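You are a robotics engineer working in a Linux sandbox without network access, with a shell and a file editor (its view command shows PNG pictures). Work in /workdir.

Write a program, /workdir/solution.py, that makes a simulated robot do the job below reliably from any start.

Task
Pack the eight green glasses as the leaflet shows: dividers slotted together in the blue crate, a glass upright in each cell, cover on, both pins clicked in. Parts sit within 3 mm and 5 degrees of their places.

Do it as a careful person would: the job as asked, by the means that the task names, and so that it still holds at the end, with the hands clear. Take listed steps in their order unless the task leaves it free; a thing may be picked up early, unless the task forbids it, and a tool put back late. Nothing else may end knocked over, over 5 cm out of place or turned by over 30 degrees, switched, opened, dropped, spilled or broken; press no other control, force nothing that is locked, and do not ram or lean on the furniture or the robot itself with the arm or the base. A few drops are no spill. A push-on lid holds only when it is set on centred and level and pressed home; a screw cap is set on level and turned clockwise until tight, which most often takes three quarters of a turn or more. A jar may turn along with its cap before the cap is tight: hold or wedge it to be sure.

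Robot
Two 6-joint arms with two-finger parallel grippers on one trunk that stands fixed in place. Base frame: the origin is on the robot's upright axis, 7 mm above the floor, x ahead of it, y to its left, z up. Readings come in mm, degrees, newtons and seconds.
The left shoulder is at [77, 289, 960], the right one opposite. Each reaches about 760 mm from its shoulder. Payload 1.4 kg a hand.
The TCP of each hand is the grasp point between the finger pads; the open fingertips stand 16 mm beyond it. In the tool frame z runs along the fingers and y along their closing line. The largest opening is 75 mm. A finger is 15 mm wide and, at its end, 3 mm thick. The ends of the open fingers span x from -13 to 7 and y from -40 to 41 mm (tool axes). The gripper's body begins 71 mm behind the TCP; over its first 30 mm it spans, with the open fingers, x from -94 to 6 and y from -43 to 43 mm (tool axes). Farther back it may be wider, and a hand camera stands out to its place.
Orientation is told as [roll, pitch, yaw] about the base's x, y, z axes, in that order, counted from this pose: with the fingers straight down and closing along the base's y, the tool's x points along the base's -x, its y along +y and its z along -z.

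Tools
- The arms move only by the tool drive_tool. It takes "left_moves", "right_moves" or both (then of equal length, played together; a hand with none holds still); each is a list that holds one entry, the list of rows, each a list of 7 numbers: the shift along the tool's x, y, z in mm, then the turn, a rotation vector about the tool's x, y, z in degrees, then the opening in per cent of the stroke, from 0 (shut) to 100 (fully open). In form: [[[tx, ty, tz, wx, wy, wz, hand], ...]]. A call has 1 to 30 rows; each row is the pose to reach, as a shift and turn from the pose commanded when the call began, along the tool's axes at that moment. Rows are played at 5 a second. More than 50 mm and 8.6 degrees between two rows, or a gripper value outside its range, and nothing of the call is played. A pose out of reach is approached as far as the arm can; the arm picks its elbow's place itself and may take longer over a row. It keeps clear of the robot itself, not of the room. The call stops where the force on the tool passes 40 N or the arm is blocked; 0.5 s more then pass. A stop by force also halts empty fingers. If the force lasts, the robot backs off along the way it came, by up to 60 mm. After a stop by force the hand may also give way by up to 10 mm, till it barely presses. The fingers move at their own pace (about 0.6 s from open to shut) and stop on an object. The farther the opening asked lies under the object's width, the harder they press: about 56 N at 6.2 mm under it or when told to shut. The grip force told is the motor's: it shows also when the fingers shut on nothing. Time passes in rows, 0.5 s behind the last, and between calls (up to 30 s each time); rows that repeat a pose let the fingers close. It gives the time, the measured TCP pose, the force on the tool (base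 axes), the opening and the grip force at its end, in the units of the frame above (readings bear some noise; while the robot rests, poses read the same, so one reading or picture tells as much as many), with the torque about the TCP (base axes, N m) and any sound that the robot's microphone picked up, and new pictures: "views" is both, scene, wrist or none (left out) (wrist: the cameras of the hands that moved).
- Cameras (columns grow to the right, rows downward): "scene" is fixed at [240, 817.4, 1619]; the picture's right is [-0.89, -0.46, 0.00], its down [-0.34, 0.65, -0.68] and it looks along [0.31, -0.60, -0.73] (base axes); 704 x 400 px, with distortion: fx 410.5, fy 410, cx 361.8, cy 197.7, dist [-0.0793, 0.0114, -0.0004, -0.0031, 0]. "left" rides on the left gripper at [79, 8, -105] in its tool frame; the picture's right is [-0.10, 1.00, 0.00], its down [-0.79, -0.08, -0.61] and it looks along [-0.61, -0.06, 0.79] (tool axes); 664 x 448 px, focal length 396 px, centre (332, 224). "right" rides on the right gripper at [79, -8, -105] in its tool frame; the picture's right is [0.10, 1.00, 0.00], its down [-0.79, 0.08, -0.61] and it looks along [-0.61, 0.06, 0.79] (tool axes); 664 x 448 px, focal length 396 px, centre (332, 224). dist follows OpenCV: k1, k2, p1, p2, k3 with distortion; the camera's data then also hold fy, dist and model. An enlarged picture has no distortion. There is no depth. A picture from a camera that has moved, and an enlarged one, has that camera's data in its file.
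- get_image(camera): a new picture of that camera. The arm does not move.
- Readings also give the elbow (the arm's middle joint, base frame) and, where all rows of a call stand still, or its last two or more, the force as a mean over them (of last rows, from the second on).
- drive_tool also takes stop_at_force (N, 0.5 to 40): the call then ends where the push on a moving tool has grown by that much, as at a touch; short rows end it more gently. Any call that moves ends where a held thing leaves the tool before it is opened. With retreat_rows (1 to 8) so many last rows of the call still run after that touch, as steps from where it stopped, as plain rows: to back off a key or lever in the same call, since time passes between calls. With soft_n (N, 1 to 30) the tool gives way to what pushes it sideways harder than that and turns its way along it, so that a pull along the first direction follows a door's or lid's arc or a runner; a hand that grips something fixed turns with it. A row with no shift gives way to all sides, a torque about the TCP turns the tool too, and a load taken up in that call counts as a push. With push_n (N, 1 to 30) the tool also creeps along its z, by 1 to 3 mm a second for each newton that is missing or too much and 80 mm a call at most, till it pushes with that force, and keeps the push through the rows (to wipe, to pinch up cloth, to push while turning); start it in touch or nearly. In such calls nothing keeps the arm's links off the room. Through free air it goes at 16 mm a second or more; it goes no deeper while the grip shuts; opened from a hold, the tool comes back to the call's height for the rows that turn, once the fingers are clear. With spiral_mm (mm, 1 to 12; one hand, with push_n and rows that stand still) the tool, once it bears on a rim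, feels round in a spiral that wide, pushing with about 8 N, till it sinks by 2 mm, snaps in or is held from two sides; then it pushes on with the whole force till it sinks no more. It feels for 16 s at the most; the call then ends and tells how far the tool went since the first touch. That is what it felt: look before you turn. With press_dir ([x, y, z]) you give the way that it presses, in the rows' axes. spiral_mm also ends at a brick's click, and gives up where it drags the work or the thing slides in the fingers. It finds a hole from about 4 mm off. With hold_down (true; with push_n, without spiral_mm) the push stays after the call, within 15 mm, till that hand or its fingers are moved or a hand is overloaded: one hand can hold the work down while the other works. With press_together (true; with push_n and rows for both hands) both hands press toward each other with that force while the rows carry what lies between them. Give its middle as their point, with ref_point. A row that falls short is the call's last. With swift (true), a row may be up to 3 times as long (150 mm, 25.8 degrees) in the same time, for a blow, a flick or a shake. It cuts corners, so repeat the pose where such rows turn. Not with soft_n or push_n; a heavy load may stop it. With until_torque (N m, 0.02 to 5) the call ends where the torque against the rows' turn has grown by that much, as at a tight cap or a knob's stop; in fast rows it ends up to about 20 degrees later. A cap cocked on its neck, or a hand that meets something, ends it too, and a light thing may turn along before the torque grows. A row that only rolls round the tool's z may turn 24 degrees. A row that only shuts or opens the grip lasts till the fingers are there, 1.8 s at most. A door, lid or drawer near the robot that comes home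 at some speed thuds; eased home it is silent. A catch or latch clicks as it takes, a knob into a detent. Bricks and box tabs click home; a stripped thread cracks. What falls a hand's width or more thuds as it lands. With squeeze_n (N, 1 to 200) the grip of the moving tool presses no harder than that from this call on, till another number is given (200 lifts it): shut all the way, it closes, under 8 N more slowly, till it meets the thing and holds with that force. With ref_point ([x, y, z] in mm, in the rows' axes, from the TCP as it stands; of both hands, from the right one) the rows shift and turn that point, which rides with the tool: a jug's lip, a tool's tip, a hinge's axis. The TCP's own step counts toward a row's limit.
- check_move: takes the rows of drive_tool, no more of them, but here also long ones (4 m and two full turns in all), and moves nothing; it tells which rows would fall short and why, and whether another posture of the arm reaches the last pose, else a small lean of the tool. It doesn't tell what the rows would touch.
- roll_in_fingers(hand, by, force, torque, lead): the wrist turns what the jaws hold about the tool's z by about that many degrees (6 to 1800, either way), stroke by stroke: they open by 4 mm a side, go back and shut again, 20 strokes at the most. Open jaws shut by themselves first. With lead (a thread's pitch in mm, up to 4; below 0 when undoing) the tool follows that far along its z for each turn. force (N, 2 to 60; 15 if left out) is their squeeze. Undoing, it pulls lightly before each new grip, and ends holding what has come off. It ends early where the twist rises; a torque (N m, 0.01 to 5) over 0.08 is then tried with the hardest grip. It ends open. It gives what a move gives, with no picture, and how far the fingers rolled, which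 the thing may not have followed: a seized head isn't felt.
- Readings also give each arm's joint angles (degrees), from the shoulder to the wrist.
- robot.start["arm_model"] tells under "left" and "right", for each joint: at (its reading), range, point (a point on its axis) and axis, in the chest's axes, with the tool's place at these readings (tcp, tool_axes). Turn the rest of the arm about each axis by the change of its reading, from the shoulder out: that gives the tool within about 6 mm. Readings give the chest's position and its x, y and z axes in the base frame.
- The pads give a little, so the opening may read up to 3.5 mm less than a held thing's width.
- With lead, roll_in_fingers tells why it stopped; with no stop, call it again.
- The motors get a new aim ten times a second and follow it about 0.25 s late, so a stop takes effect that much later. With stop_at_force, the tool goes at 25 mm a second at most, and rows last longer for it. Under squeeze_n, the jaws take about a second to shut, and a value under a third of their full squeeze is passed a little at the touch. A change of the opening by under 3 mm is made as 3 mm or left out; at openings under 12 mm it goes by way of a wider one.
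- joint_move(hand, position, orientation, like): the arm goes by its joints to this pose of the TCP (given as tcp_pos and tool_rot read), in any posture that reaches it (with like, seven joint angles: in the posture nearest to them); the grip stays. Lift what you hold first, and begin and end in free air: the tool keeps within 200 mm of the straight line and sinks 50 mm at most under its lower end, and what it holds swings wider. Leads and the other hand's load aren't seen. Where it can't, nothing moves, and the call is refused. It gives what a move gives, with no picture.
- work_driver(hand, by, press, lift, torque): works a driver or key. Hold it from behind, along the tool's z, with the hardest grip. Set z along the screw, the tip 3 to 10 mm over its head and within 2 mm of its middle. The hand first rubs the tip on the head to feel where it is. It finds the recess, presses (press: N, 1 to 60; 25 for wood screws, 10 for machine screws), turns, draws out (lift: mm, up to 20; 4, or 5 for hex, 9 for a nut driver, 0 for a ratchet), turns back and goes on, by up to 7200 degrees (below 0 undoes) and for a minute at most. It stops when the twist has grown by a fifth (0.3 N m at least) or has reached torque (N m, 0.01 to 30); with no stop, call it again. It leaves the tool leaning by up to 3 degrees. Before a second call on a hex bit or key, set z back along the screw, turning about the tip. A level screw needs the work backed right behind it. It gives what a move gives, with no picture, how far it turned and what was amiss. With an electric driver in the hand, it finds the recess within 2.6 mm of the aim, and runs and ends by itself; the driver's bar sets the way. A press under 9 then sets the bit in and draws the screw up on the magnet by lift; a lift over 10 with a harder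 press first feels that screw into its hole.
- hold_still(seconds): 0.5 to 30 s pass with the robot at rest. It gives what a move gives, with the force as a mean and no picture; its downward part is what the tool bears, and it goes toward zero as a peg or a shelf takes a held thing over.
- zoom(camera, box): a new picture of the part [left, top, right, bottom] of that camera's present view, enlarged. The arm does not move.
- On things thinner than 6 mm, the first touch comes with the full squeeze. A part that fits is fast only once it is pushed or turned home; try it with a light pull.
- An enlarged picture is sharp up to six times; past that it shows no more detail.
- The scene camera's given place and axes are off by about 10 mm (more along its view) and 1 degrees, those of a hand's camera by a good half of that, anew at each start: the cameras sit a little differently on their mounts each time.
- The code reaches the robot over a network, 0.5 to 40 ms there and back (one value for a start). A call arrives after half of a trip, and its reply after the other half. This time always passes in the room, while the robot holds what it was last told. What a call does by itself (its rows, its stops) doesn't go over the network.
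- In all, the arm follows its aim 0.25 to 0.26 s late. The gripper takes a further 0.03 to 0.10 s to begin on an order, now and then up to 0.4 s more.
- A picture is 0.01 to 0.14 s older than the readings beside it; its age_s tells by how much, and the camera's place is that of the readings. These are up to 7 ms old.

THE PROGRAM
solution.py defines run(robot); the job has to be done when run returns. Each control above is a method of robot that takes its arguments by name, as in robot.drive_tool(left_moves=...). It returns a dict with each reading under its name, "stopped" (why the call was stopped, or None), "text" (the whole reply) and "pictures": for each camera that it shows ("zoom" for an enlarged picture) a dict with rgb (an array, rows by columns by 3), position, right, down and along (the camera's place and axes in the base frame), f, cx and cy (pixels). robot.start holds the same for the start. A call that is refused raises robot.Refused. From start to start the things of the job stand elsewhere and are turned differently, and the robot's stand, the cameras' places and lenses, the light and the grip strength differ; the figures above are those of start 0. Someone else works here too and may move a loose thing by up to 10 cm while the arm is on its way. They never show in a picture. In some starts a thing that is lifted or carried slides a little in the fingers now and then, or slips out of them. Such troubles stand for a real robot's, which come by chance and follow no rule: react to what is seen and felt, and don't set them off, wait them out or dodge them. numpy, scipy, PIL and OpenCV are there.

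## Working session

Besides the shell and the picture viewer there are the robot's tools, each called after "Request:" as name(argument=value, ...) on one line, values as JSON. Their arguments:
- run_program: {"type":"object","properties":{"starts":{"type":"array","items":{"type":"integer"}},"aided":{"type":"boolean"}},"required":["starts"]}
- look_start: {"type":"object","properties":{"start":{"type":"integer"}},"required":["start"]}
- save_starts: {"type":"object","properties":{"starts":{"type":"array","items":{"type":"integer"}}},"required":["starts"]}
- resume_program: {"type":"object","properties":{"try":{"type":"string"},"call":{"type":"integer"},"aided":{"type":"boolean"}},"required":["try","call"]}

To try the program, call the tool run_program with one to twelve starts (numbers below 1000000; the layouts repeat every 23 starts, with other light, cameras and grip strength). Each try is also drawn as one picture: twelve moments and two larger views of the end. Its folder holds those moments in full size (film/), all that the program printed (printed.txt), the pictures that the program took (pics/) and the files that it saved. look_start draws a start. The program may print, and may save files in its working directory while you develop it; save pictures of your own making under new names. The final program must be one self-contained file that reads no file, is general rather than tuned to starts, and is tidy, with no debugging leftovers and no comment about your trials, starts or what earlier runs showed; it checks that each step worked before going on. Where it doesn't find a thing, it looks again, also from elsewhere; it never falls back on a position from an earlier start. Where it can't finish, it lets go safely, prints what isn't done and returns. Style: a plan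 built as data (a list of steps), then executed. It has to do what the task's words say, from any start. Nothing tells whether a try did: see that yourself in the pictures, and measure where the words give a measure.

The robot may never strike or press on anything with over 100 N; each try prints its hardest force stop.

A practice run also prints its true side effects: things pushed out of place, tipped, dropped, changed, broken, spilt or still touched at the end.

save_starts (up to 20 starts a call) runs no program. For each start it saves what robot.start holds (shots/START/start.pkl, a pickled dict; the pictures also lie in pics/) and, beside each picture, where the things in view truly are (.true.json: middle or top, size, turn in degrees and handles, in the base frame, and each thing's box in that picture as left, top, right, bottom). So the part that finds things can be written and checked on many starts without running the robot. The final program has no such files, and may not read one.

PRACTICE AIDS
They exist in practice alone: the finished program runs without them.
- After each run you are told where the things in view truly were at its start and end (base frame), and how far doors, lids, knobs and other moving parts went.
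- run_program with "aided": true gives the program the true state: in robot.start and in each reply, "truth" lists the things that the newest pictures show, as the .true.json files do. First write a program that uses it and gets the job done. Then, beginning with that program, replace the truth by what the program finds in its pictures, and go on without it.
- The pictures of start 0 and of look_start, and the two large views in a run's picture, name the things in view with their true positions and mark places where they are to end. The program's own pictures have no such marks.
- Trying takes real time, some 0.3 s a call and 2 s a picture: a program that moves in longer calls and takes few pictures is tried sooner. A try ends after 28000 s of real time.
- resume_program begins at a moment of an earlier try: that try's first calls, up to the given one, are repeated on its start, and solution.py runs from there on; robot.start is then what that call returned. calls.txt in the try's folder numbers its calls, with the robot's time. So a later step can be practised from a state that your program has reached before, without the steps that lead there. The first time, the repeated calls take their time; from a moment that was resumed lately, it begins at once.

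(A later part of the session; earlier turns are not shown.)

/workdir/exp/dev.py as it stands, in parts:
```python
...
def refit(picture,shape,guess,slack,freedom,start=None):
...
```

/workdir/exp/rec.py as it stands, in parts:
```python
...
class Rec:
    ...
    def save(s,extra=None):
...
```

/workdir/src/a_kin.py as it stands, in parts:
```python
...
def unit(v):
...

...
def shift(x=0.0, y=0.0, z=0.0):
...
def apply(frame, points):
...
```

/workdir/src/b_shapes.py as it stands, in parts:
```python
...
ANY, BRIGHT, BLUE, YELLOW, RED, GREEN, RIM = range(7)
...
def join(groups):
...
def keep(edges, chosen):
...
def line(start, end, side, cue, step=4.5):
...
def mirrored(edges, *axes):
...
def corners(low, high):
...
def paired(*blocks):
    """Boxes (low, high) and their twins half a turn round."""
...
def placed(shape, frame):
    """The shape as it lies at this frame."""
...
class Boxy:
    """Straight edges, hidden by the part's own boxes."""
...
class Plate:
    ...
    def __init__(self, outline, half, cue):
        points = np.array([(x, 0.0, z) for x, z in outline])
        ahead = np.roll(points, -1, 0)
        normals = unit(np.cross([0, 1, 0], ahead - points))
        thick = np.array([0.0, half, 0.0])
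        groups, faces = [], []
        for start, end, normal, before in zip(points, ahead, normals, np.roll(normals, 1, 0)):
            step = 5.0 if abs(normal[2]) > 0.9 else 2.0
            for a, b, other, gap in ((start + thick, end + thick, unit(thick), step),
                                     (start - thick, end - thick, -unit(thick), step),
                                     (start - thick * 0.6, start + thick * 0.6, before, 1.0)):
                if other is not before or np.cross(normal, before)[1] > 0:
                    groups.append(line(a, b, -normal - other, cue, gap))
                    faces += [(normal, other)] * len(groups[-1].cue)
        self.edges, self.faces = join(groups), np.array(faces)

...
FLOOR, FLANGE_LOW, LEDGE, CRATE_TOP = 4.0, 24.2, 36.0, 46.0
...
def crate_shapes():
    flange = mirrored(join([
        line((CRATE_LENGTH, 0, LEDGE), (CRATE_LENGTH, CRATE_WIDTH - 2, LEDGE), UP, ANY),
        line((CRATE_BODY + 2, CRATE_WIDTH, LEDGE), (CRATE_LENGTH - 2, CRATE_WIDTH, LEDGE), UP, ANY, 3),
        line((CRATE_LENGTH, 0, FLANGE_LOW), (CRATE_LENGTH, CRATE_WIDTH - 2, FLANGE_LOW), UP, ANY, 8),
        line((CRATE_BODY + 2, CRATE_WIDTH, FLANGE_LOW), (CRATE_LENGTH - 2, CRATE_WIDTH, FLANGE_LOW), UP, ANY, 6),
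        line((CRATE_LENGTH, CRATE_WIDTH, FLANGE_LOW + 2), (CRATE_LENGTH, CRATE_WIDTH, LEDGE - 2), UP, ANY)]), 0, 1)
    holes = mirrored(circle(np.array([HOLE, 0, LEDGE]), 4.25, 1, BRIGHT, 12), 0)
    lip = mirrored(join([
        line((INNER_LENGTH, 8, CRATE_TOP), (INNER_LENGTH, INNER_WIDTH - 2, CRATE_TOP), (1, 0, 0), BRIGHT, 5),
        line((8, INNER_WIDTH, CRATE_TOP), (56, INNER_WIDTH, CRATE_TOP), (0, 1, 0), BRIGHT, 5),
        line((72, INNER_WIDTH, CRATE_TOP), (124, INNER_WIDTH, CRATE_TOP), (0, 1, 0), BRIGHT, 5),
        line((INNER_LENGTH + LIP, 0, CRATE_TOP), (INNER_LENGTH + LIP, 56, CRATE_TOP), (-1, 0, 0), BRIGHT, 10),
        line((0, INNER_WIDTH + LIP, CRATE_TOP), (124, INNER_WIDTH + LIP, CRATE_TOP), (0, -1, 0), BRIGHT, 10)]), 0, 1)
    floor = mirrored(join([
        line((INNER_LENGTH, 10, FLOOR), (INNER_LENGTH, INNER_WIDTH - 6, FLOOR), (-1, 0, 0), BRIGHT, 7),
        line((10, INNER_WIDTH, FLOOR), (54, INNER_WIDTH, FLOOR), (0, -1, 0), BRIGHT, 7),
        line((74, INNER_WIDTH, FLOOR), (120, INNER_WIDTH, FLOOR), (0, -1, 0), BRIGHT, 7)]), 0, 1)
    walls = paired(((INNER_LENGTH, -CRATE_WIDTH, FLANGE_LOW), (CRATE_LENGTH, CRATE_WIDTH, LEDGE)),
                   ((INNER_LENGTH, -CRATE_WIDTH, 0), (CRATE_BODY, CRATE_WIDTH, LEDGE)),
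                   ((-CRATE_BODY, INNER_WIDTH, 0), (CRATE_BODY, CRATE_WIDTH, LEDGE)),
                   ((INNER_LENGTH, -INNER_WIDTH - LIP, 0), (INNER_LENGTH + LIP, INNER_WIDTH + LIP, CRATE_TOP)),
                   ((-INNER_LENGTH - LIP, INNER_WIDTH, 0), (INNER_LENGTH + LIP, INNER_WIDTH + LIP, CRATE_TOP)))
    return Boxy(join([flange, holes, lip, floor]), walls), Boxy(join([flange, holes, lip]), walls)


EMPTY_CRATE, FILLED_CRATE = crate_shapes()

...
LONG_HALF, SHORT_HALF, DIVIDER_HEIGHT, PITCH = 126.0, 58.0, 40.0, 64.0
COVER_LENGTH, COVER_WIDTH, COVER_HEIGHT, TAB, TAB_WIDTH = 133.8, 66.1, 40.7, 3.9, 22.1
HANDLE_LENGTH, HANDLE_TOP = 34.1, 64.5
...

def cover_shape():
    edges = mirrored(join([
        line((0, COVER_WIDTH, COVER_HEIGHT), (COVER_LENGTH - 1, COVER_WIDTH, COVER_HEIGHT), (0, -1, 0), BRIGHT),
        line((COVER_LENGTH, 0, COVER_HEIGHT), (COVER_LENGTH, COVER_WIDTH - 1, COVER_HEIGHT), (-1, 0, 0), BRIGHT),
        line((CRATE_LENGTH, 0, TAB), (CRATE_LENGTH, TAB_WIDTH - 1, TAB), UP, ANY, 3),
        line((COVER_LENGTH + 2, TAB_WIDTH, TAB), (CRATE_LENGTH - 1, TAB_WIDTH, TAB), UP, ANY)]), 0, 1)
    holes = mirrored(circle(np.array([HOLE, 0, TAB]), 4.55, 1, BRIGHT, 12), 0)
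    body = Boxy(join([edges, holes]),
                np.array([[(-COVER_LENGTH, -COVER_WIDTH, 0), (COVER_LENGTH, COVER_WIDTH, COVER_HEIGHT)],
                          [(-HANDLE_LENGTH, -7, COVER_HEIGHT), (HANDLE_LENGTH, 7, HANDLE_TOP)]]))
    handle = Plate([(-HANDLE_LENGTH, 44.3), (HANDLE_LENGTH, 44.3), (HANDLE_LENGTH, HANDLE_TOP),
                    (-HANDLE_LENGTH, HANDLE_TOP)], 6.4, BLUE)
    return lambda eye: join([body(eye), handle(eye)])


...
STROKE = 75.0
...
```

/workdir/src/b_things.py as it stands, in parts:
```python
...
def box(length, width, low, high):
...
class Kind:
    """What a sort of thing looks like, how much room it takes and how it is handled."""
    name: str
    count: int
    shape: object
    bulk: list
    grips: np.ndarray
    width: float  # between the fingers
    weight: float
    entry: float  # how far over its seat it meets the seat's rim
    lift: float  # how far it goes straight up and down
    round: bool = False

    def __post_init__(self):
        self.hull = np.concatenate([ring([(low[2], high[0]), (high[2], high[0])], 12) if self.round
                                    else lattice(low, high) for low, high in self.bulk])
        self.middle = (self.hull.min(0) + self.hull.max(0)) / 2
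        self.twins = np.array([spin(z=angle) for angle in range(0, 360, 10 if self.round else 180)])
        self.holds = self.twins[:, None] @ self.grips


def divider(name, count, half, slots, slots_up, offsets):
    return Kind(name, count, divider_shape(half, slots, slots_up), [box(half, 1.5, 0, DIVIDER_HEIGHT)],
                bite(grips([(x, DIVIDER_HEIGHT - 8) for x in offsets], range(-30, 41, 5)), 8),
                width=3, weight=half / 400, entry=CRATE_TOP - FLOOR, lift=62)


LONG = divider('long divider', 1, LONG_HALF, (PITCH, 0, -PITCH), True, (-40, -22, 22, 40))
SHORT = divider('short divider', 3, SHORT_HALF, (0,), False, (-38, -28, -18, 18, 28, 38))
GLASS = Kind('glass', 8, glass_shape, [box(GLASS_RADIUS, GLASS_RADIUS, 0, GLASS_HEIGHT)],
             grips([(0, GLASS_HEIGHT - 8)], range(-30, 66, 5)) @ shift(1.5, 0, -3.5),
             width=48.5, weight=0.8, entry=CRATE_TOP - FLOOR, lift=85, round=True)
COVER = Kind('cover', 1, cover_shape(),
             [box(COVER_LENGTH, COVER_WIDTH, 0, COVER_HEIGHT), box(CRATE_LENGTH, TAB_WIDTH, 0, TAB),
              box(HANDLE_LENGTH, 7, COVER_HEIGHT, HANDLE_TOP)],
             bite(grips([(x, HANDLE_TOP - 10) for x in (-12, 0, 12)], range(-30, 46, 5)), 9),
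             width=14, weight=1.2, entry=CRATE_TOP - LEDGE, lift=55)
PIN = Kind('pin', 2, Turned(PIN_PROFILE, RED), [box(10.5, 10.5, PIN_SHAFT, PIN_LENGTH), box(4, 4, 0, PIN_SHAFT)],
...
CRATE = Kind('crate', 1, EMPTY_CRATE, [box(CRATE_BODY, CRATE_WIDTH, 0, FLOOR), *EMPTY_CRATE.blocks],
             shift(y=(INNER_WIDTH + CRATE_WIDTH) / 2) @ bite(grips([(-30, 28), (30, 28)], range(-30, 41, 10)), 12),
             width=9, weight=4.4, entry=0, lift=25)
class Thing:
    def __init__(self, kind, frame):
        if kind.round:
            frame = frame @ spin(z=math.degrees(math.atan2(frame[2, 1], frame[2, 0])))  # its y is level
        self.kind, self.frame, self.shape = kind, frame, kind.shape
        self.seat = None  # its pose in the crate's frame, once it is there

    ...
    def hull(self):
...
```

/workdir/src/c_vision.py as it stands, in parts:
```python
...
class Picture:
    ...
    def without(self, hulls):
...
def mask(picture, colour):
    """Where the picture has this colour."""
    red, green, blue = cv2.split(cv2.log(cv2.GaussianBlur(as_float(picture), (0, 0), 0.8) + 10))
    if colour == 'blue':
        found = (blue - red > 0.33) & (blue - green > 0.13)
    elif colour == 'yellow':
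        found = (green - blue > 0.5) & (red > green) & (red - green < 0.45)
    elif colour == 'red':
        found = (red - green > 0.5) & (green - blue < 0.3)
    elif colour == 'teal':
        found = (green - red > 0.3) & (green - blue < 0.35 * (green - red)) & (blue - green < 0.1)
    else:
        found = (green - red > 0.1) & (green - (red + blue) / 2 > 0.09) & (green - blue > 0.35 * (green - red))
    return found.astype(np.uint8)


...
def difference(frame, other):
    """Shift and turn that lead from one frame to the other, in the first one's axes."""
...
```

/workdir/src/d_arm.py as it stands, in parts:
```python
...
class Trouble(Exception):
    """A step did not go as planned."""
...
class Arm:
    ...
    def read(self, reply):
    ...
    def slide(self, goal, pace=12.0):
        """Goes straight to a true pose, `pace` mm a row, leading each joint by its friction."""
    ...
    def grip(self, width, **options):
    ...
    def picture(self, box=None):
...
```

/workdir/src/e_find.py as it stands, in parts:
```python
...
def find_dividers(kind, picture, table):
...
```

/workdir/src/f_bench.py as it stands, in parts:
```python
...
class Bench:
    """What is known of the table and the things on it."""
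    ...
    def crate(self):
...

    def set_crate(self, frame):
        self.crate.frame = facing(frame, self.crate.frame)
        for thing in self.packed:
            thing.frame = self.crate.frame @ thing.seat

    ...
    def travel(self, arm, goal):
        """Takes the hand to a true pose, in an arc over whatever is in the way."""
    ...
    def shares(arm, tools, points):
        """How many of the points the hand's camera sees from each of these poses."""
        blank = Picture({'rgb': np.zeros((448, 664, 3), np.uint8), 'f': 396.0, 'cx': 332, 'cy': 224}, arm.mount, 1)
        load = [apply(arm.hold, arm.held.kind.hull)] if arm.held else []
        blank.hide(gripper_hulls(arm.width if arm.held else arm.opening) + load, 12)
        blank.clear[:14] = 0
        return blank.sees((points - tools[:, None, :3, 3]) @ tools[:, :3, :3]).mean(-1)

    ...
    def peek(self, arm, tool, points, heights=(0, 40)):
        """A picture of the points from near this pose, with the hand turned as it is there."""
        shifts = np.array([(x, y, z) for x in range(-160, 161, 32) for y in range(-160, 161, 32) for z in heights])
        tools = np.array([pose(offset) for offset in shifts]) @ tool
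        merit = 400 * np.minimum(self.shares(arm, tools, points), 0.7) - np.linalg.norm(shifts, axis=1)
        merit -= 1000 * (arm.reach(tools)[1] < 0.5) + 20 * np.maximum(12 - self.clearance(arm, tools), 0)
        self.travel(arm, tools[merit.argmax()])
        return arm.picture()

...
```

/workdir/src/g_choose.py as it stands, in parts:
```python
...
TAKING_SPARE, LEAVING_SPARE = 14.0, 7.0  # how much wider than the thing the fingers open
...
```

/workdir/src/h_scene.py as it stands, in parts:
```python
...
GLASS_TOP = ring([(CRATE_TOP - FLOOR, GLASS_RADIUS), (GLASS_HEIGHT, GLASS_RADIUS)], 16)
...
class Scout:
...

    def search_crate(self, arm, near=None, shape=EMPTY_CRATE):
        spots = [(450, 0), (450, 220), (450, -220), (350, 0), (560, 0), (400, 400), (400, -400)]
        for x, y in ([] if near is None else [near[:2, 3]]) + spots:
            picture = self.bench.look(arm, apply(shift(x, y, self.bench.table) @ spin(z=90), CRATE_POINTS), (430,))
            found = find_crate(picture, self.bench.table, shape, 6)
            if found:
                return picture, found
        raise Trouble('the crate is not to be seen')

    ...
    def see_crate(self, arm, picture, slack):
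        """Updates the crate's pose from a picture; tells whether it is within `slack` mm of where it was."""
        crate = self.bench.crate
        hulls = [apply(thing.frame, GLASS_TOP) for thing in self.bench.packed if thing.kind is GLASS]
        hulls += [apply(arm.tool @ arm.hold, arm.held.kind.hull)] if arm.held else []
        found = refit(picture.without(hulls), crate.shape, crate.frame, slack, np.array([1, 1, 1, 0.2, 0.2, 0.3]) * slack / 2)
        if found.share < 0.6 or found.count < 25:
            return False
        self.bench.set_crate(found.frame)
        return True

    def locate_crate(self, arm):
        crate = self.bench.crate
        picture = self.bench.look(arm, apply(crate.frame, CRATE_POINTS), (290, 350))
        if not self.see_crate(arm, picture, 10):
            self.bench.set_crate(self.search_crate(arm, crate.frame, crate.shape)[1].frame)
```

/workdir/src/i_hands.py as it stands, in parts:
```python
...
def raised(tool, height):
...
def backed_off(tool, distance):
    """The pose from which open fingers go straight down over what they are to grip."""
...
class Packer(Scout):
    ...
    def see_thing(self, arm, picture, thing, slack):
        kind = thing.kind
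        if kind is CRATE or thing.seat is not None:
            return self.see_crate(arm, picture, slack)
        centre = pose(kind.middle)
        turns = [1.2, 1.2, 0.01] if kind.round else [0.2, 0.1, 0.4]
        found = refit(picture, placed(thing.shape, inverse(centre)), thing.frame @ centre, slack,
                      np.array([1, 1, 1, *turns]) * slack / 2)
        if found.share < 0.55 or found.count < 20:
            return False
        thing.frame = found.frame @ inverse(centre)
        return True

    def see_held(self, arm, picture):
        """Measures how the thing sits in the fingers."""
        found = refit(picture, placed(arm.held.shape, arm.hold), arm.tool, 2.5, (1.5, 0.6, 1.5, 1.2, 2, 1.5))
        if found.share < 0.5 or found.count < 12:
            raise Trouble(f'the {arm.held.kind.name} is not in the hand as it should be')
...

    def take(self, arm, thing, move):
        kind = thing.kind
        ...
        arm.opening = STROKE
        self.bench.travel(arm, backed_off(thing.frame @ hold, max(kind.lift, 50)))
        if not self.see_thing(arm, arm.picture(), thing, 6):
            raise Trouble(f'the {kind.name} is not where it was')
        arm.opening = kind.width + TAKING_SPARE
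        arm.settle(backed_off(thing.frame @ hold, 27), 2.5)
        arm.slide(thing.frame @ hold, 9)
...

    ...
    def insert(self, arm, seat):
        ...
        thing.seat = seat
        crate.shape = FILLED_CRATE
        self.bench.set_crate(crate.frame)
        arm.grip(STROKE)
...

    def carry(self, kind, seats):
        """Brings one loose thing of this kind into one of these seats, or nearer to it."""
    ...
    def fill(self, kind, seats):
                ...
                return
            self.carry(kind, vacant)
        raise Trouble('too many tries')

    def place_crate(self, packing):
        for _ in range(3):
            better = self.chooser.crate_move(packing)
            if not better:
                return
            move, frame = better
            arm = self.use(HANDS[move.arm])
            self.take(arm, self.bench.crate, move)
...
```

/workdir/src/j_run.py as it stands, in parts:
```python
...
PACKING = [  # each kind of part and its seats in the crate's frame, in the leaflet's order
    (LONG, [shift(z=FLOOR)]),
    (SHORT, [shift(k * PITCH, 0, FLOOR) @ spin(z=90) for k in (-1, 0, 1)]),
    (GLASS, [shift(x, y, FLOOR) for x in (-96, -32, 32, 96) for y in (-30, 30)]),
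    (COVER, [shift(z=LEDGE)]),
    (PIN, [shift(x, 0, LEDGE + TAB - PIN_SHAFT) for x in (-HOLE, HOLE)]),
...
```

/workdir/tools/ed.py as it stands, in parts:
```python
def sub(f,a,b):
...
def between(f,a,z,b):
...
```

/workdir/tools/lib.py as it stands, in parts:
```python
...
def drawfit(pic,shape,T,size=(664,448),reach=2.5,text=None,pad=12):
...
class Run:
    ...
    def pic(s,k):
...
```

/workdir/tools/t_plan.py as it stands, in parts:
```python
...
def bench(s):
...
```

View /workdir/view/a.png

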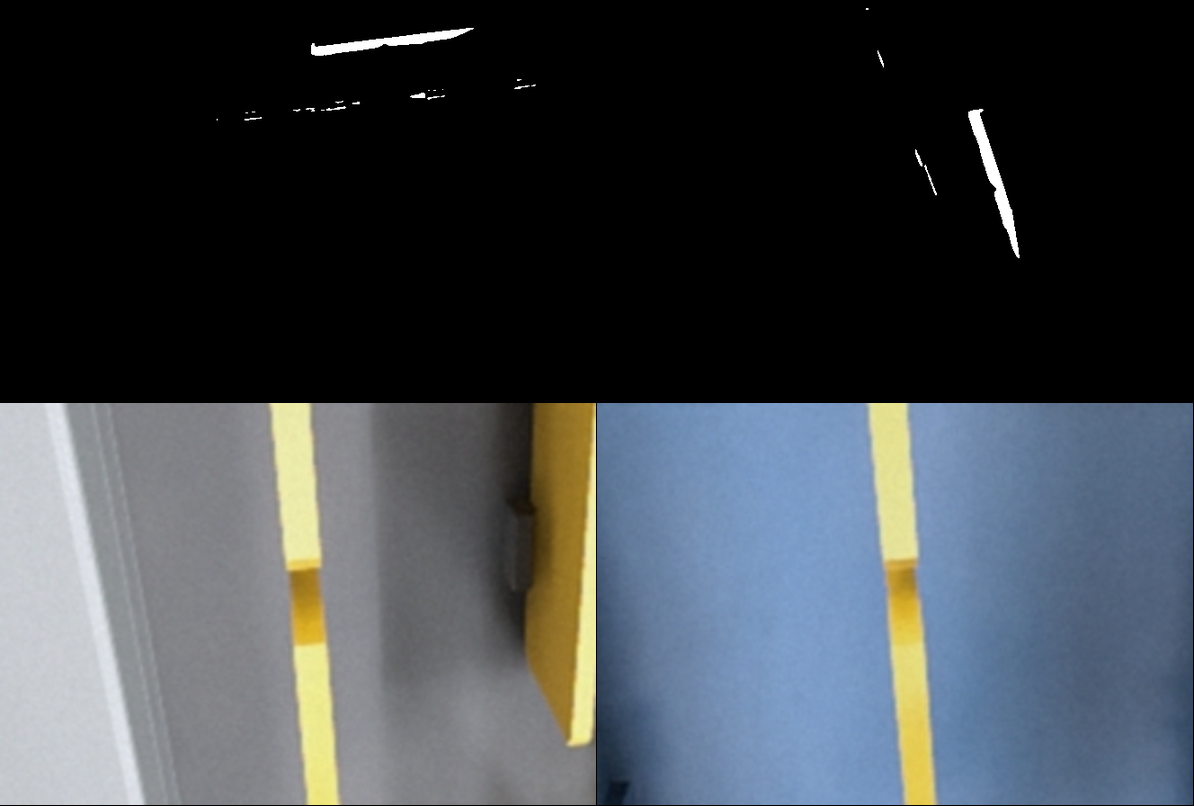

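```bash
cd /workdir && python - <<'E'
import sys; sys.path.insert(0,'tools')
from ed import *
sub('c_vision.py',"(green - blue > 0.5) & (red > green) & (red - green < 0.45)","(green - blue > 0.36) & (red - green > -0.09) & (red - green < 0.45)")
between('b_shapes.py','''            step = 5.0 if abs(normal[2])''','''        self.edges, self.faces''','''            step = 4.0 if abs(normal[2]) > 0.9 else 2.0
            for side in (thick, -thick):
                groups.append(line(start + side, end + side, -normal - unit(side), cue, step))
                faces += [(normal, unit(side))] * len(groups[-1].cue)
            if np.cross(normal, before)[1] > 0:
                in_slot = abs(start[0]) < points[:, 0].max() - 5  # there the plate's own shade lies behind
                groups.append(line(start - thick * 0.6, start + thick * 0.6, -normal - before,
                                   BRIGHT if in_slot else cue, 0.3 * half))
                faces += [(normal, before)] * len(groups[-1].cue)
''')
sub('b_shapes.py','''    return Boxy(join([flange, holes, lip, floor]), walls), Boxy(join([flange, holes, lip]), walls)


EMPTY_CRATE, FILLED_CRATE = crate_shapes()''','''    return (Boxy(join([flange, holes, lip, floor]), walls), Boxy(join([flange, holes, lip]), walls),
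            Boxy(keep(flange, abs(flange.points[:, 1]) > 26), np.r_[walls, paired(((-134, -66, 0), (134, 66, 77)))]))


EMPTY_CRATE, CRATE_RIM, CRATE_FLANGES = crate_shapes()''')
sub('b_shapes.py','''def cover_shape():''','''def divider_top(half):
    """The lit upper face, which is what shows of a divider in the crate."""
    edges = mirrored(line((8, 1.5, DIVIDER_HEIGHT), (half - 6, 1.5, DIVIDER_HEIGHT), (0, -1, 0), BRIGHT, 5), 0, 1)
    edges = keep(edges, abs(edges.points[:, 0] % PITCH - PITCH / 2) < 26)
    return lambda eye: edges


def cover_shape():''')
sub('b_things.py','(-38, -28, -18, 18, 28, 38)','(-36, -28, -20)')
sub('b_things.py','(-40, -22, 22, 40)','(-38, -28, 26, 36)')
sub('b_things.py','self.kind, self.frame, self.shape = kind, frame, kind.shape','self.kind, self.frame = kind, frame')
sub('b_things.py','weight=0.8','weight=1.6'); sub('b_things.py','weight=1.2','weight=2.0'); sub('b_things.py','half / 400','half / 300')
sub('f_bench.py','''    def set_crate(self''','''    def crate_shape(self):
        """What shows of the crate as it is packed by now."""
        if not self.packed:
            return EMPTY_CRATE
        covers = [placed(COVER.shape, thing.seat) for thing in self.packed if thing.kind is COVER]
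        dividers = [placed(divider_top(thing.kind.hull[:, 0].max()), thing.seat)
                    for thing in self.packed if thing.kind in (LONG, SHORT)]
        parts = [CRATE_FLANGES, *covers] if covers else [CRATE_RIM, *dividers]
        return lambda eye: join([part(eye) for part in parts])

    def set_crate(self''')
sub('f_bench.py','merit = 400 * np.minimum','merit = 600 * np.minimum')
sub('f_bench.py','load = [apply(arm.hold, arm.held.kind.hull)] if arm.held else []','load = [apply(arm.hold, arm.held.kind.opaque)] if arm.held else []')
sub('b_things.py','''        self.middle = (self.hull''','''        self.opaque = self.hull if self.opaque is None else self.opaque
        self.middle = (self.hull''')
sub('b_things.py','''    round: bool = False
''','''    round: bool = False
    opaque: np.ndarray = None  # the corners of what can't be seen through, where that is not all of it
''')
sub('b_things.py','entry=CRATE_TOP - LEDGE, lift=55)','entry=CRATE_TOP - LEDGE, lift=55,\n             opaque=corners(*box(HANDLE_LENGTH, 7, COVER_HEIGHT, HANDLE_TOP)))')
sub('h_scene.py','arm.held.kind.hull)] if arm.held','arm.held.kind.opaque)] if arm.held')
sub('h_scene.py','''        hulls = [apply(thing.frame, GLASS_TOP) for thing in self.bench.packed if thing.kind is GLASS]
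        hulls +=''','''        hulls =''')
sub('h_scene.py','picture.without(hulls), crate.shape,','picture.without(hulls), self.bench.crate_shape(),')
sub('h_scene.py','found.share < 0.6 or found.count < 25','found.share < (0.3 if arm.held and arm.held.kind is COVER else 0.55) or found.count < 25')
sub('h_scene.py','near=None, shape=EMPTY_CRATE','near=None'); sub('h_scene.py','self.bench.table, shape, 6)','self.bench.table, self.bench.crate_shape(), 6)'); sub('h_scene.py','crate.frame, crate.shape)[1]','crate.frame)[1]')
sub('i_hands.py','placed(thing.shape','placed(kind.shape'); sub('i_hands.py','arm.held.shape','arm.held.kind.shape'); sub('i_hands.py','        crate.shape = FILLED_CRATE\n','')
sub('i_hands.py','''        found = refit(picture, placed(arm.held''','''        if arm.held.kind is CRATE:
            return
        found = refit(picture, placed(arm.held''')
sub('i_hands.py','''        self.bench.travel(arm, backed_off(thing.frame @ hold, max(kind.lift, 50)))
        if not self.see_thing(arm, arm.picture(), thing, 6):
            raise Trouble(f'the {kind.name} is not where it was')
        arm.opening = kind.width + TAKING_SPARE
''','''        if not self.see_thing(arm, self.bench.peek(arm, backed_off(thing.frame @ hold, 55), thing.hull), thing, 6):
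            raise Trouble(f'the {kind.name} is not where it was')
        arm.opening = kind.width + TAKING_SPARE
        self.bench.travel(arm, backed_off(thing.frame @ hold, 40))
''')
sub('i_hands.py','''            self.carry(kind, vacant)
''','''            try:
                self.carry(kind, vacant)
            except Trouble as trouble:
                print(trouble)
                if self.busy.held:
                    self.busy.picture()
                    raise
                self.busy.grip(STROKE)
                self.busy.slide(raised(self.busy.tool, 40))
''')
E
./build.sh exp/dev.py; python - <<'E'
import sys; sys.path.insert(0,'/workdir/tools')
from lib import *
R=Run('3')
for k in (42,48,60,70,53): print(k,[(f.frame[:3,3].round(1),round(f.share,2)) for f in find_dividers(SHORT,R.pic(k),744.)])
R=Run('10'); p=R.pic(133); g=[f for f in R.D['fits'] if f[0]==133][-1][4]
B=Bench(); B.things=[Thing(CRATE,g)]
for k,ss in PACKING[:2]:
    for s in ss: t=Thing(k,g@s); t.seat=s; B.things.append(t)
for off in ((0,0),(3,2),(-4,-3)):
    f=refit(p,B.crate_shape(),g@shift(*off),7,np.array([1,1,1,.2,.2,.3])*3.5); print(f.share,f.count,difference(g,f.frame),np.sqrt(np.diag(f.spread)))
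drawfit(p,B.crate_shape(),f.frame).save('view/a.png')
E
```

```text
1839 solution.py
42 [(array([303.8, 425.8, 752.7]), 0.93), (array([373.8, 476.4, 752.9]), 0.87), (array([453.4, 442.7, 752.2]), 0.97)]
48 [(array([374. , 475.4, 753.2]), 0.86)]
60 [(array([303.4, 425.9, 753. ]), 0.92), (array([373.4, 475.8, 753. ]), 0.79)]
70 [(array([305.5, 425.8, 748.5]), 0.88), (array([374.2, 475.6, 753.7]), 0.84)]
53 [(array([304.2, 425. , 752.2]), 0.96), (array([374.5, 475.3, 753.3]), 0.83), (array([453.7, 441.5, 752.9]), 0.95)]
0.6615384615384615 172 [-2.08  1.24 -0.4  -0.44  0.37 -0.1 ] [0.33 0.21 0.4  0.22 0.12 0.09]
0.6576923076923077 171 [-2.    1.27 -0.33 -0.42  0.37 -0.1 ] [0.33 0.21 0.4  0.22 0.12 0.09]
0.6513409961685823 170 [-2.19  1.19 -0.5  -0.49  0.38 -0.09] [0.33 0.21 0.4  0.22 0.12 0.09]
```

View /workdir/view/a.png

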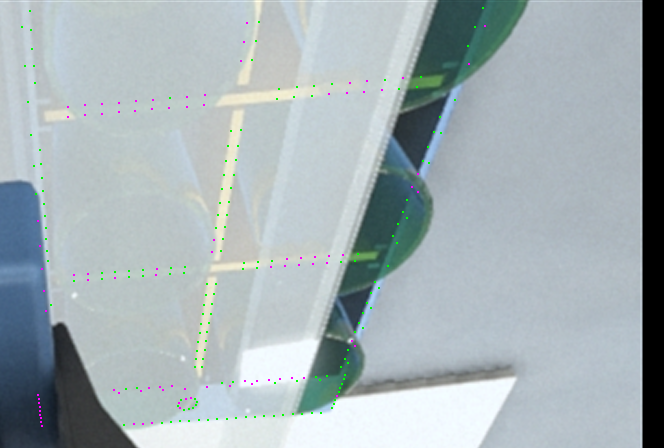

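```bash
cd /workdir && cat > tools/s.py <<'E'
"""s.py NNN : short summary of a batch"""
import sys,glob,re
for d in sorted(glob.glob(f'/workdir/runs/{sys.argv[1]}*'),key=lambda d:int(re.findall(r'start(\d+)',d)[0])):
    out=[]; L=open(d+'/out.txt').read().split('\n'); pos=''
    for l in L:
        m=re.match(r'\[(\d+) (\d+)s p(-?\d+)\] (.*)',l)
        if not m:
            if l and not l.startswith((' ','Traceback')): out.append(f'<<{pos} {l[:110]}>>')
            continue
        pos=f'c{m[1]}p{m[3]}'; t=m[4]
        if t.startswith('TAKE'): w=t.split(); out.append(w[1][0].upper()+w[2][:2]+re.findall(r'lean (\d+)',t)[0])
        elif t.startswith('entered'): out[-1]+='.'
        elif t.startswith('pressed') and not t.startswith('pressed 5'): out[-1]+='!'
        elif t.startswith('SET_DOWN'): out[-1]+='>'
        elif t.startswith('CRATE_MOVE'): out.append(''.join(re.findall(r"', (\d)",t)))
        elif t.startswith('TEXT'): out.append('*click*' if 'click' in t else f'<<{pos} {t[16:130]}>>')
        elif t.startswith(('REFUSED','NOTE')): out.append(f'<<{pos} {t[:130]}>>')
        elif t.startswith('cpu'): out.append(f'[{m[2]}s p{m[3]} {t}]')
    print(d.split('_')[-1][5:]+':',' '.join(out))
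E
python tools/v.py -r 3:48 >/dev/null
```

```text
(no output)
```

Request:
run_program(starts=[0,2,3,4,5,10,12,14], aided=true)

```text
start 0: the program ran to its end; ended at 836 s after 606 calls; force stops 0; side effects: crate pin is still touched; picture: runs/016_start0/film.png
truly, at the start (base frame, mm): blue glass crate middle [490.0, 68.0, 756.0], turned -131.0 degrees; long divider middle [476.0, 429.0, 761.0], turned 8.0 degrees; short divider middle [544.0, 481.0, 761.0], turned 8.0 degrees; short divider middle [396.0, 460.0, 761.0], turned 8.0 degrees; short divider middle [464.0, 512.0, 761.0], turned 8.0 degrees; green dessert glass middle [651.0, -152.0, 774.0], turned 30.0 degrees; green dessert glass middle [649.0, -260.0, 774.0], turned -79.0 degrees; green dessert glass middle [643.0, -326.0, 774.0], turned 13.0 degrees; green dessert glass middle [571.0, -164.0, 774.0], turned -126.0 degrees; green dessert glass middle [571.0, -296.0, 774.0], turned -165.0 degrees; green dessert glass middle [441.0, -192.0, 774.0], turned 98.0 degrees; green dessert glass middle [431.0, -327.0, 774.0], turned 120.0 degrees; green dessert glass middle [492.0, -291.0, 774.0], turned -79.0 degrees; clear crate cover middle [489.0, 334.0, 773.0], turned 8.0 degrees; red locking pin middle [497.0, -341.0, 751.0], turned 116.0 degrees; red locking pin middle [568.0, -346.0, 751.0], turned 95.0 degrees
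truly, at the end (base frame, mm): blue glass crate middle [427.0, 21.0, 756.0], turned 100.0 degrees; long divider middle [427.0, 20.0, 757.0], turned -80.0 degrees; short divider middle [426.0, 21.0, 757.0], turned 10.0 degrees; short divider middle [416.0, 84.0, 757.0], turned 10.0 degrees; green dessert glass middle [440.0, 121.0, 770.0], turned 65.0 degrees; green dessert glass middle [382.0, 111.0, 770.0], turned -19.0 degrees; green dessert glass middle [451.0, 56.0, 770.0], turned 68.0 degrees; green dessert glass middle [462.0, -7.0, 770.0], turned -94.0 degrees; green dessert glass middle [391.0, 47.0, 770.0], turned -116.0 degrees; green dessert glass middle [471.0, -69.0, 770.0], turned 47.0 degrees; green dessert glass middle [413.0, -77.0, 770.0], turned 87.0 degrees; green dessert glass middle [403.0, -17.0, 770.0], turned -26.0 degrees; clear crate cover middle [426.0, 20.0, 801.0], turned -80.0 degrees; red locking pin middle [398.0, 170.0, 794.0], turned 94.0 degrees; red locking pin middle [569.0, -349.0, 751.0], turned 65.0 degrees; divider board middle [480.0, 399.0, 743.0], turned -82.0 degrees
<run_path>.Trouble: the pin does not go into its seat

start 2: the program ran to its end; ended at 245 s after 152 calls; force stops 0; side effects: divider long is still touched; picture: runs/016_start2/film.png
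truly, at the start (base frame, mm): blue glass crate middle [444.0, 17.0, 768.0], turned 1.0 degrees; long divider middle [444.0, 423.0, 773.0], turned 7.0 degrees; short divider middle [514.0, 473.0, 773.0], turned 7.0 degrees; short divider middle [365.0, 456.0, 773.0], turned 7.0 degrees; short divider middle [435.0, 507.0, 773.0], turned 7.0 degrees; green dessert glass middle [516.0, -111.0, 778.0], turned -133.0 degrees; green dessert glass middle [584.0, -268.0, 786.0], turned -84.0 degrees; green dessert glass middle [629.0, -361.0, 786.0], turned 2.0 degrees; green dessert glass middle [501.0, -216.0, 786.0], turned -134.0 degrees; green dessert glass middle [517.0, -316.0, 786.0], turned 140.0 degrees; green dessert glass middle [343.0, -309.0, 783.0], turned -1.0 degrees; green dessert glass middle [386.0, -186.0, 786.0], turned 122.0 degrees; green dessert glass middle [425.0, -285.0, 786.0], turned -84.0 degrees; clear crate cover middle [455.0, 328.0, 786.0], turned 7.0 degrees; red locking pin middle [521.0, -380.0, 763.0], turned 12.0 degrees; red locking pin middle [441.0, -391.0, 763.0], turned -132.0 degrees
truly, at the end (base frame, mm): blue glass crate middle [379.0, 18.0, 768.0], turned -86.0 degrees; long divider middle [380.0, 32.0, 809.0], turned -85.0 degrees; short divider middle [514.0, 473.0, 773.0], turned 7.0 degrees; short divider middle [365.0, 456.0, 773.0], turned 7.0 degrees; short divider middle [435.0, 507.0, 773.0], turned 7.0 degrees; green dessert glass middle [516.0, -111.0, 778.0], turned -133.0 degrees; green dessert glass middle [584.0, -268.0, 786.0], turned -84.0 degrees; green dessert glass middle [501.0, -216.0, 786.0], turned -134.0 degrees; green dessert glass middle [343.0, -309.0, 783.0], turned -1.0 degrees; green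 dessert glass middle [386.0, -186.0, 786.0], turned 122.0 degrees; green dessert glass middle [425.0, -285.0, 786.0], turned -84.0 degrees; clear crate cover middle [455.0, 328.0, 786.0], turned 7.0 degrees; red locking pin middle [441.0, -391.0, 763.0], turned -132.0 degrees; glass board middle [490.0, -278.0, 758.0], turned -84.0 degrees; teal t-shirt middle [732.0, 62.0, 789.0], its own corners (two of the hem, then the upper outer ends) [[639.0, 44.0, 749.0], [740.0, 82.0, 747.0], [666.0, -75.0, 757.0], [657.0, 114.0, 746.0]], the middle of its top edge [845.0, 42.0, 750.0], 12% lying open; divider board middle [448.0, 393.0, 755.0], turned -83.0 degrees
<run_path>.Trouble: the long divider does not go into its seat

start 3: the program ran to its end; ended at 199 s after 126 calls; force stops 0; side effects: divider long is still touched; picture: runs/016_start3/film.png
truly, at the start (base frame, mm): blue glass crate middle [387.0, 21.0, 766.0], turned 82.0 degrees; long divider middle [383.0, 391.0, 771.0], turned 7.0 degrees; short divider middle [453.0, 442.0, 771.0], turned 7.0 degrees; short divider middle [304.0, 425.0, 771.0], turned 7.0 degrees; short divider middle [374.0, 475.0, 771.0], turned 7.0 degrees; green dessert glass middle [551.0, -202.0, 784.0], turned -85.0 degrees; green dessert glass middle [576.0, -270.0, 784.0], turned 175.0 degrees; green dessert glass middle [619.0, -353.0, 780.0], turned -62.0 degrees; green dessert glass middle [471.0, -209.0, 784.0], turned -85.0 degrees; green dessert glass middle [477.0, -288.0, 784.0], turned -85.0 degrees; green dessert glass middle [484.0, -368.0, 784.0], turned -85.0 degrees; green dessert glass middle [391.0, -215.0, 784.0], turned -85.0 degrees; green dessert glass middle [358.0,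 -302.0, 784.0], turned -29.0 degrees; clear crate cover middle [394.0, 296.0, 783.0], turned 7.0 degrees; red locking pin middle [550.0, -349.0, 760.0], turned 12.0 degrees; red locking pin middle [348.0, -406.0, 760.0], turned -136.0 degrees
truly, at the end (base frame, mm): blue glass crate middle [387.0, 21.0, 766.0], turned 82.0 degrees; long divider middle [389.0, 31.0, 805.0], turned -98.0 degrees; short divider middle [453.0, 442.0, 771.0], turned 7.0 degrees; short divider middle [304.0, 425.0, 771.0], turned 7.0 degrees; short divider middle [374.0, 475.0, 771.0], turned 7.0 degrees; green dessert glass middle [551.0, -202.0, 784.0], turned -85.0 degrees; green dessert glass middle [576.0, -270.0, 784.0], turned 175.0 degrees; green dessert glass middle [619.0, -353.0, 780.0], turned -62.0 degrees; green dessert glass middle [471.0, -209.0, 784.0], turned -85.0 degrees; green dessert glass middle [477.0, -288.0, 784.0], turned -85.0 degrees; green dessert glass middle [391.0, -215.0, 784.0], turned -85.0 degrees; green dessert glass middle [358.0, -302.0, 784.0], turned -29.0 degrees; clear crate cover middle [394.0, 296.0, 783.0], turned 7.0 degrees; red locking pin middle [550.0, -349.0, 760.0], turned 12.0 degrees; glass board middle [462.0, -290.0, 755.0], turned -85.0 degrees; teal t-shirt middle [709.0, 43.0, 786.0], its own corners (two of the hem, then the upper outer ends) [[616.0, 25.0, 746.0], [718.0, 63.0, 744.0], [643.0, -94.0, 754.0], [634.0, 95.0, 744.0]], the middle of its top edge [823.0, 22.0, 747.0], 12% lying open
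<run_path>.Trouble: the long divider does not go into its seat

start 4: the program ran to its end; ended at 210 s after 122 calls; force stops 0; side effects: none; picture: runs/016_start4/film.png
truly, at the start (base frame, mm): blue glass crate middle [397.0, 205.0, 762.0], turned 55.0 degrees; long divider middle [308.0, 545.0, 767.0], turned 14.0 degrees; short divider middle [370.0, 605.0, 767.0], turned 14.0 degrees; short divider middle [225.0, 568.0, 767.0], turned 14.0 degrees; short divider middle [287.0, 627.0, 767.0], turned 14.0 degrees; green dessert glass middle [562.0, -17.0, 780.0], turned -76.0 degrees; green dessert glass middle [582.0, -95.0, 780.0], turned -76.0 degrees; green dessert glass middle [632.0, -188.0, 780.0], turned 104.0 degrees; green dessert glass middle [482.0, 15.0, 777.0], turned -3.0 degrees; green dessert glass middle [504.0, -115.0, 780.0], turned -76.0 degrees; green dessert glass middle [524.0, -192.0, 780.0], turned -76.0 degrees; green dessert glass middle [327.0, -90.0, 776.0], turned -179.0 degrees; green dessert glass middle [385.0, -152.0, 780.0], turned -79.0 degrees; clear crate cover middle [332.0, 452.0, 779.0], turned 14.0 degrees; red locking pin middle [466.0, -207.0, 769.0], turned -76.0 degrees; red locking pin middle [405.0, -69.0, 756.0], turned 91.0 degrees
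truly, at the end (base frame, mm): blue glass crate middle [397.0, 205.0, 762.0], turned 55.0 degrees; long divider middle [308.0, 545.0, 767.0], turned 14.0 degrees; short divider middle [370.0, 605.0, 767.0], turned 14.0 degrees; short divider middle [225.0, 568.0, 767.0], turned 14.0 degrees; short divider middle [287.0, 627.0, 767.0], turned 14.0 degrees; green dessert glass middle [562.0, -17.0, 780.0], turned -76.0 degrees; green dessert glass middle [582.0, -95.0, 780.0], turned -76.0 degrees; green dessert glass middle [632.0, -188.0, 780.0], turned 104.0 degrees; green dessert glass middle [482.0, 15.0, 777.0], turned -3.0 degrees; green dessert glass middle [504.0, -115.0, 780.0], turned -76.0 degrees; green dessert glass middle [524.0, -192.0, 780.0], turned -76.0 degrees; green dessert glass middle [327.0, -90.0, 776.0], turned -179.0 degrees; green dessert glass middle [385.0, -152.0, 780.0], turned -79.0 degrees; clear crate cover middle [349.0, 478.0, 779.0], turned 15.0 degrees; red locking pin middle [466.0, -207.0, 769.0], turned -76.0 degrees; red locking pin middle [405.0, -69.0, 756.0], turned 91.0 degrees
<run_path>.Trouble: the long divider is not in the hand as it should be

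start 5: the program ran to its end; ended at 373 s after 256 calls; force stops 0; side effects: divider is still touched; picture: runs/016_start5/film.png
truly, at the start (base frame, mm): blue glass crate middle [432.0, -42.0, 757.0], turned -179.0 degrees; long divider middle [445.0, 365.0, 762.0], turned -4.0 degrees; short divider middle [523.0, 402.0, 762.0], turned -4.0 degrees; short divider middle [373.0, 411.0, 762.0], turned -4.0 degrees; short divider middle [450.0, 448.0, 762.0], turned -4.0 degrees; green dessert glass middle [511.0, -257.0, 775.0], turned -92.0 degrees; green dessert glass middle [523.0, -323.0, 775.0], turned -93.0 degrees; green dessert glass middle [530.0, -423.0, 775.0], turned -69.0 degrees; green dessert glass middle [521.0, -182.0, 767.0], turned -33.0 degrees; green dessert glass middle [380.0, -335.0, 775.0], turned -144.0 degrees; green dessert glass middle [426.0, -414.0, 775.0], turned -92.0 degrees; green dessert glass middle [329.0, -223.0, 775.0], turned 68.0 degrees; green dessert glass middle [264.0, -332.0, 772.0], turned 174.0 degrees; clear crate cover middle [439.0, 269.0, 774.0], turned -4.0 degrees; red locking pin middle [366.0, -412.0, 764.0], turned -92.0 degrees; red locking pin middle [306.0, -410.0, 764.0], turned -92.0 degrees
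truly, at the end (base frame, mm): blue glass crate middle [393.0, -30.0, 757.0], turned 130.0 degrees; long divider middle [393.0, -30.0, 758.0], turned -50.0 degrees; short divider middle [352.0, 19.0, 758.0], turned 40.0 degrees; short divider middle [425.0, -76.0, 800.0], turned -140.0 degrees; short divider middle [393.0, -30.0, 758.0], turned 40.0 degrees; green dessert glass middle [511.0, -257.0, 775.0], turned -92.0 degrees; green dessert glass middle [523.0, -323.0, 775.0], turned -93.0 degrees; green dessert glass middle [530.0, -423.0, 775.0], turned -69.0 degrees; green dessert glass middle [521.0, -182.0, 767.0], turned -33.0 degrees; green dessert glass middle [380.0, -335.0, 775.0], turned -144.0 degrees; green dessert glass middle [426.0, -414.0, 775.0], turned -92.0 degrees; green dessert glass middle [329.0, -223.0, 775.0], turned 68.0 degrees; green dessert glass middle [264.0, -332.0, 772.0], turned 174.0 degrees; clear crate cover middle [403.0, 265.0, 774.0], turned -3.0 degrees; red locking pin middle [366.0, -412.0, 764.0], turned -92.0 degrees; red locking pin middle [306.0, -410.0, 764.0], turned -92.0 degrees
<run_path>.Trouble: the short divider does not go into its seat

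start 10: the program ran to its end; ended at 655 s after 493 calls; force stops 0; side effects: crate cover is still touched; picture: runs/016_start10/film.png
truly, at the start (base frame, mm): blue glass crate middle [426.0, 0.0, 760.0], turned 93.0 degrees; long divider middle [392.0, 373.0, 765.0], turned 5.0 degrees; short divider middle [463.0, 422.0, 765.0], turned 5.0 degrees; short divider middle [313.0, 408.0, 765.0], turned 5.0 degrees; short divider middle [384.0, 457.0, 765.0], turned 5.0 degrees; green dessert glass middle [598.0, -220.0, 778.0], turned -45.0 degrees; green dessert glass middle [584.0, -299.0, 778.0], turned -82.0 degrees; green dessert glass middle [603.0, -384.0, 778.0], turned 93.0 degrees; green dessert glass middle [494.0, -230.0, 778.0], turned -82.0 degrees; green dessert glass middle [504.0, -309.0, 778.0], turned -82.0 degrees; green dessert glass middle [527.0, -410.0, 778.0], turned 51.0 degrees; green dessert glass middle [425.0, -287.0, 778.0], turned 10.0 degrees; green dessert glass middle [341.0, -315.0, 776.0], turned -136.0 degrees; clear crate cover middle [401.0, 277.0, 778.0], turned 5.0 degrees; red locking pin middle [456.0, -397.0, 767.0], turned -82.0 degrees; red locking pin middle [432.0, -344.0, 755.0], turned -63.0 degrees
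truly, at the end (base frame, mm): blue glass crate middle [426.0, 1.0, 760.0], turned 93.0 degrees; long divider middle [426.0, 1.0, 761.0], turned -87.0 degrees; short divider middle [429.0, -63.0, 761.0], turned 3.0 degrees; short divider middle [423.0, 64.0, 761.0], turned 3.0 degrees; short divider middle [426.0, 1.0, 761.0], turned 2.0 degrees; green dessert glass middle [453.0, 99.0, 774.0], turned -17.0 degrees; green dessert glass middle [391.0, 95.0, 774.0], turned -42.0 degrees; green dessert glass middle [456.0, 34.0, 774.0], turned 139.0 degrees; green dessert glass middle [458.0, -29.0, 774.0], turned -47.0 degrees; green dessert glass middle [394.0, 33.0, 774.0], turned -43.0 degrees; green dessert glass middle [461.0, -95.0, 774.0], turned 106.0 degrees; green dessert glass middle [399.0, -33.0, 774.0], turned 48.0 degrees; green dessert glass middle [401.0, -95.0, 774.0], turned 179.0 degrees; clear crate cover middle [425.0, -5.0, 815.0], turned -87.0 degrees; red locking pin middle [456.0, -397.0, 767.0], turned -82.0 degrees; red locking pin middle [432.0, -344.0, 755.0], turned -63.0 degrees
<run_path>.Trouble: the cover does not go into its seat

start 12: the program ran to its end; ended at 717 s after 517 calls; force stops 0; side effects: crate pin on the floor; crate pin is still touched; picture: runs/016_start12/film.png
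truly, at the start (base frame, mm): blue glass crate middle [491.0, 45.0, 765.0], turned -96.0 degrees; long divider middle [516.0, 406.0, 770.0], turned -5.0 degrees; short divider middle [595.0, 441.0, 770.0], turned -5.0 degrees; short divider middle [445.0, 455.0, 770.0], turned -5.0 degrees; short divider middle [524.0, 490.0, 770.0], turned -5.0 degrees; green dessert glass middle [529.0, -191.0, 783.0], turned -40.0 degrees; green dessert glass middle [501.0, -287.0, 783.0], turned -97.0 degrees; green dessert glass middle [512.0, -366.0, 783.0], turned 43.0 degrees; green dessert glass middle [431.0, -197.0, 783.0], turned -97.0 degrees; green dessert glass middle [422.0, -277.0, 783.0], turned -97.0 degrees; green dessert glass middle [412.0, -356.0, 783.0], turned -97.0 degrees; green dessert glass middle [322.0, -149.0, 783.0], turned 35.0 degrees; green dessert glass middle [323.0, -286.0, 783.0], turned -62.0 degrees; clear crate cover middle [507.0, 311.0, 783.0], turned -5.0 degrees; red locking pin middle [352.0, -349.0, 772.0], turned -97.0 degrees; red locking pin middle [264.0, -354.0, 760.0], turned -115.0 degrees
truly, at the end (base frame, mm): blue glass crate middle [491.0, 45.0, 765.0], turned -96.0 degrees; long divider middle [491.0, 45.0, 766.0], turned -96.0 degrees; short divider middle [491.0, 46.0, 766.0], turned -6.0 degrees; green dessert glass middle [471.0, 143.0, 779.0], turned -12.0 degrees; green dessert glass middle [465.0, 79.0, 779.0], turned -74.0 degrees; green dessert glass middle [525.0, 73.0, 779.0], turned 81.0 degrees; green dessert glass middle [519.0, 10.0, 779.0], turned -86.0 degrees; green dessert glass middle [512.0, -54.0, 779.0], turned -75.0 degrees; green dessert glass middle [458.0, 16.0, 779.0], turned -63.0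 degrees; green dessert glass middle [533.0, 137.0, 779.0], turned 50.0 degrees; green dessert glass middle [453.0, -46.0, 779.0], turned -118.0 degrees; clear crate cover middle [491.0, 45.0, 811.0], turned -96.0 degrees; red locking pin middle [352.0, -348.0, 833.0], turned -96.0 degrees; glass board middle [406.0, -276.0, 755.0], turned -97.0 degrees; folding card middle [802.0, -410.0, 840.0], turned -97.0 degrees
<run_path>.Trouble: the pin is not in the hand as it should be

start 14: the program ran to its end; ended at 174 s after 98 calls; force stops 0; side effects: divider long is still touched; picture: runs/016_start14/film.png
truly, at the start (base frame, mm): blue glass crate middle [425.0, 174.0, 765.0], turned 117.0 degrees; long divider middle [403.0, 535.0, 770.0], turned 12.0 degrees; short divider middle [468.0, 592.0, 770.0], turned 12.0 degrees; short divider middle [321.0, 561.0, 770.0], turned 12.0 degrees; short divider middle [386.0, 617.0, 770.0], turned 12.0 degrees; green dessert glass middle [614.0, -34.0, 783.0], turned -77.0 degrees; green dessert glass middle [632.0, -112.0, 783.0], turned -77.0 degrees; green dessert glass middle [650.0, -190.0, 783.0], turned -77.0 degrees; green dessert glass middle [536.0, -53.0, 783.0], turned -77.0 degrees; green dessert glass middle [554.0, -131.0, 783.0], turned -77.0 degrees; green dessert glass middle [572.0, -208.0, 783.0], turned -77.0 degrees; green dessert glass middle [458.0, -71.0, 783.0], turned -77.0 degrees; green dessert glass middle [386.0, -127.0, 781.0], turned -156.0 degrees; clear crate cover middle [423.0, 441.0, 783.0], turned 12.0 degrees; red locking pin middle [525.0, -246.0, 760.0], turned -71.0 degrees; red locking pin middle [481.0, -140.0, 760.0], turned 155.0 degrees
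truly, at the end (base frame, mm): blue glass crate middle [425.0, 174.0, 765.0], turned 117.0 degrees; long divider middle [427.0, 204.0, 819.0], turned -62.0 degrees; short divider middle [468.0, 592.0, 770.0], turned 12.0 degrees; short divider middle [321.0, 561.0, 770.0], turned 12.0 degrees; short divider middle [386.0, 617.0, 770.0], turned 12.0 degrees; green dessert glass middle [614.0, -34.0, 783.0], turned -77.0 degrees; green dessert glass middle [632.0, -112.0, 783.0], turned -77.0 degrees; green dessert glass middle [650.0, -190.0, 783.0], turned -77.0 degrees; green dessert glass middle [536.0, -53.0, 783.0], turned -77.0 degrees; green dessert glass middle [554.0, -131.0, 783.0], turned -77.0 degrees; green dessert glass middle [572.0, -208.0, 783.0], turned -77.0 degrees; green dessert glass middle [458.0, -71.0, 783.0], turned -77.0 degrees; green dessert glass middle [386.0, -127.0, 781.0], turned -156.0 degrees; clear crate cover middle [423.0, 441.0, 783.0], turned 12.0 degrees; red locking pin middle [525.0, -246.0, 760.0], turned -71.0 degrees; red locking pin middle [481.0, -140.0, 760.0], turned 155.0 degrees
<run_path>.Trouble: the long divider is not in the hand as it should be
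```

```bash
cd /workdir; python tools/s.py 016
```

```text
0: 13182 Lcr0> 13182 Llo6. Lsh10. Lsh10. Lsh10. Rgl5. Rgl10. Rgl15. Rgl15. Rgl20. Rgl30. Rgl30. Rgl35. Lco10. Rpi2 <<c499p135 the fingers missed the pin>> Rpi7> Rpi32 <<c557p149 None right hand out of reach, approached as far as the arm can: row 27 (row 27: the arm would meet the robot's bod>>..... <<c605p155 the pin does not go into its seat>> <<c605p155 <run_path>.Trouble: the pin does not go into its seat>> [836s p156 cpu 38]
2: 13182 Lcr0> 13182 Llo5..... <<c151p52 the long divider does not go into its seat>> <<c151p52 <run_path>.Trouble: the long divider does not go into its seat>> [245s p53 cpu 31]
3: 13182 Llo5..... <<c125p44 the long divider does not go into its seat>> <<c125p44 <run_path>.Trouble: the long divider does not go into its seat>> [199s p45 cpu 16]
4: 13182 Llo6 <<c121p48 the long divider is not in the hand as it should be>> <<c121p48 <run_path>.Trouble: the long divider is not in the hand as it should be>> [210s p49 cpu 21]
5: 13182 Lcr0> 13182 Llo0. Lsh10. Lsh10. Lsh5..... <<c255p78 the short divider does not go into its seat>> <<c255p78 <run_path>.Trouble: the short divider does not go into its seat>> [373s p79 cpu 30]
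10: 13182 Llo5. Lsh10. Lsh10. Lsh15. Rgl10. Rgl15. Rgl10. Rgl6. Rgl15. Rgl20. Rgl25. Rgl25. Lco15..... <<c492p128 the cover does not go into its seat>> <<c492p128 <run_path>.Trouble: the cover does not go into its seat>> [655s p129 cpu 21]
12: 13182 Llo5. Lsh10. Lsh10. Lsh15. Rgl5. Rgl15. Lgl20. Rgl20. Rgl25. Rgl25. Rgl35. Rgl35.. Lco15... Rpi0 <<c516p136 the pin is not in the hand as it should be>> <<c516p136 <run_path>.Trouble: the pin is not in the hand as it should be>> [717s p137 cpu 31]
14: 13182 Llo5 <<c97p41 the long divider is not in the hand as it should be>> <<c97p41 <run_path>.Trouble: the long divider is not in the hand as it should be>> [174s p42 cpu 18]
```

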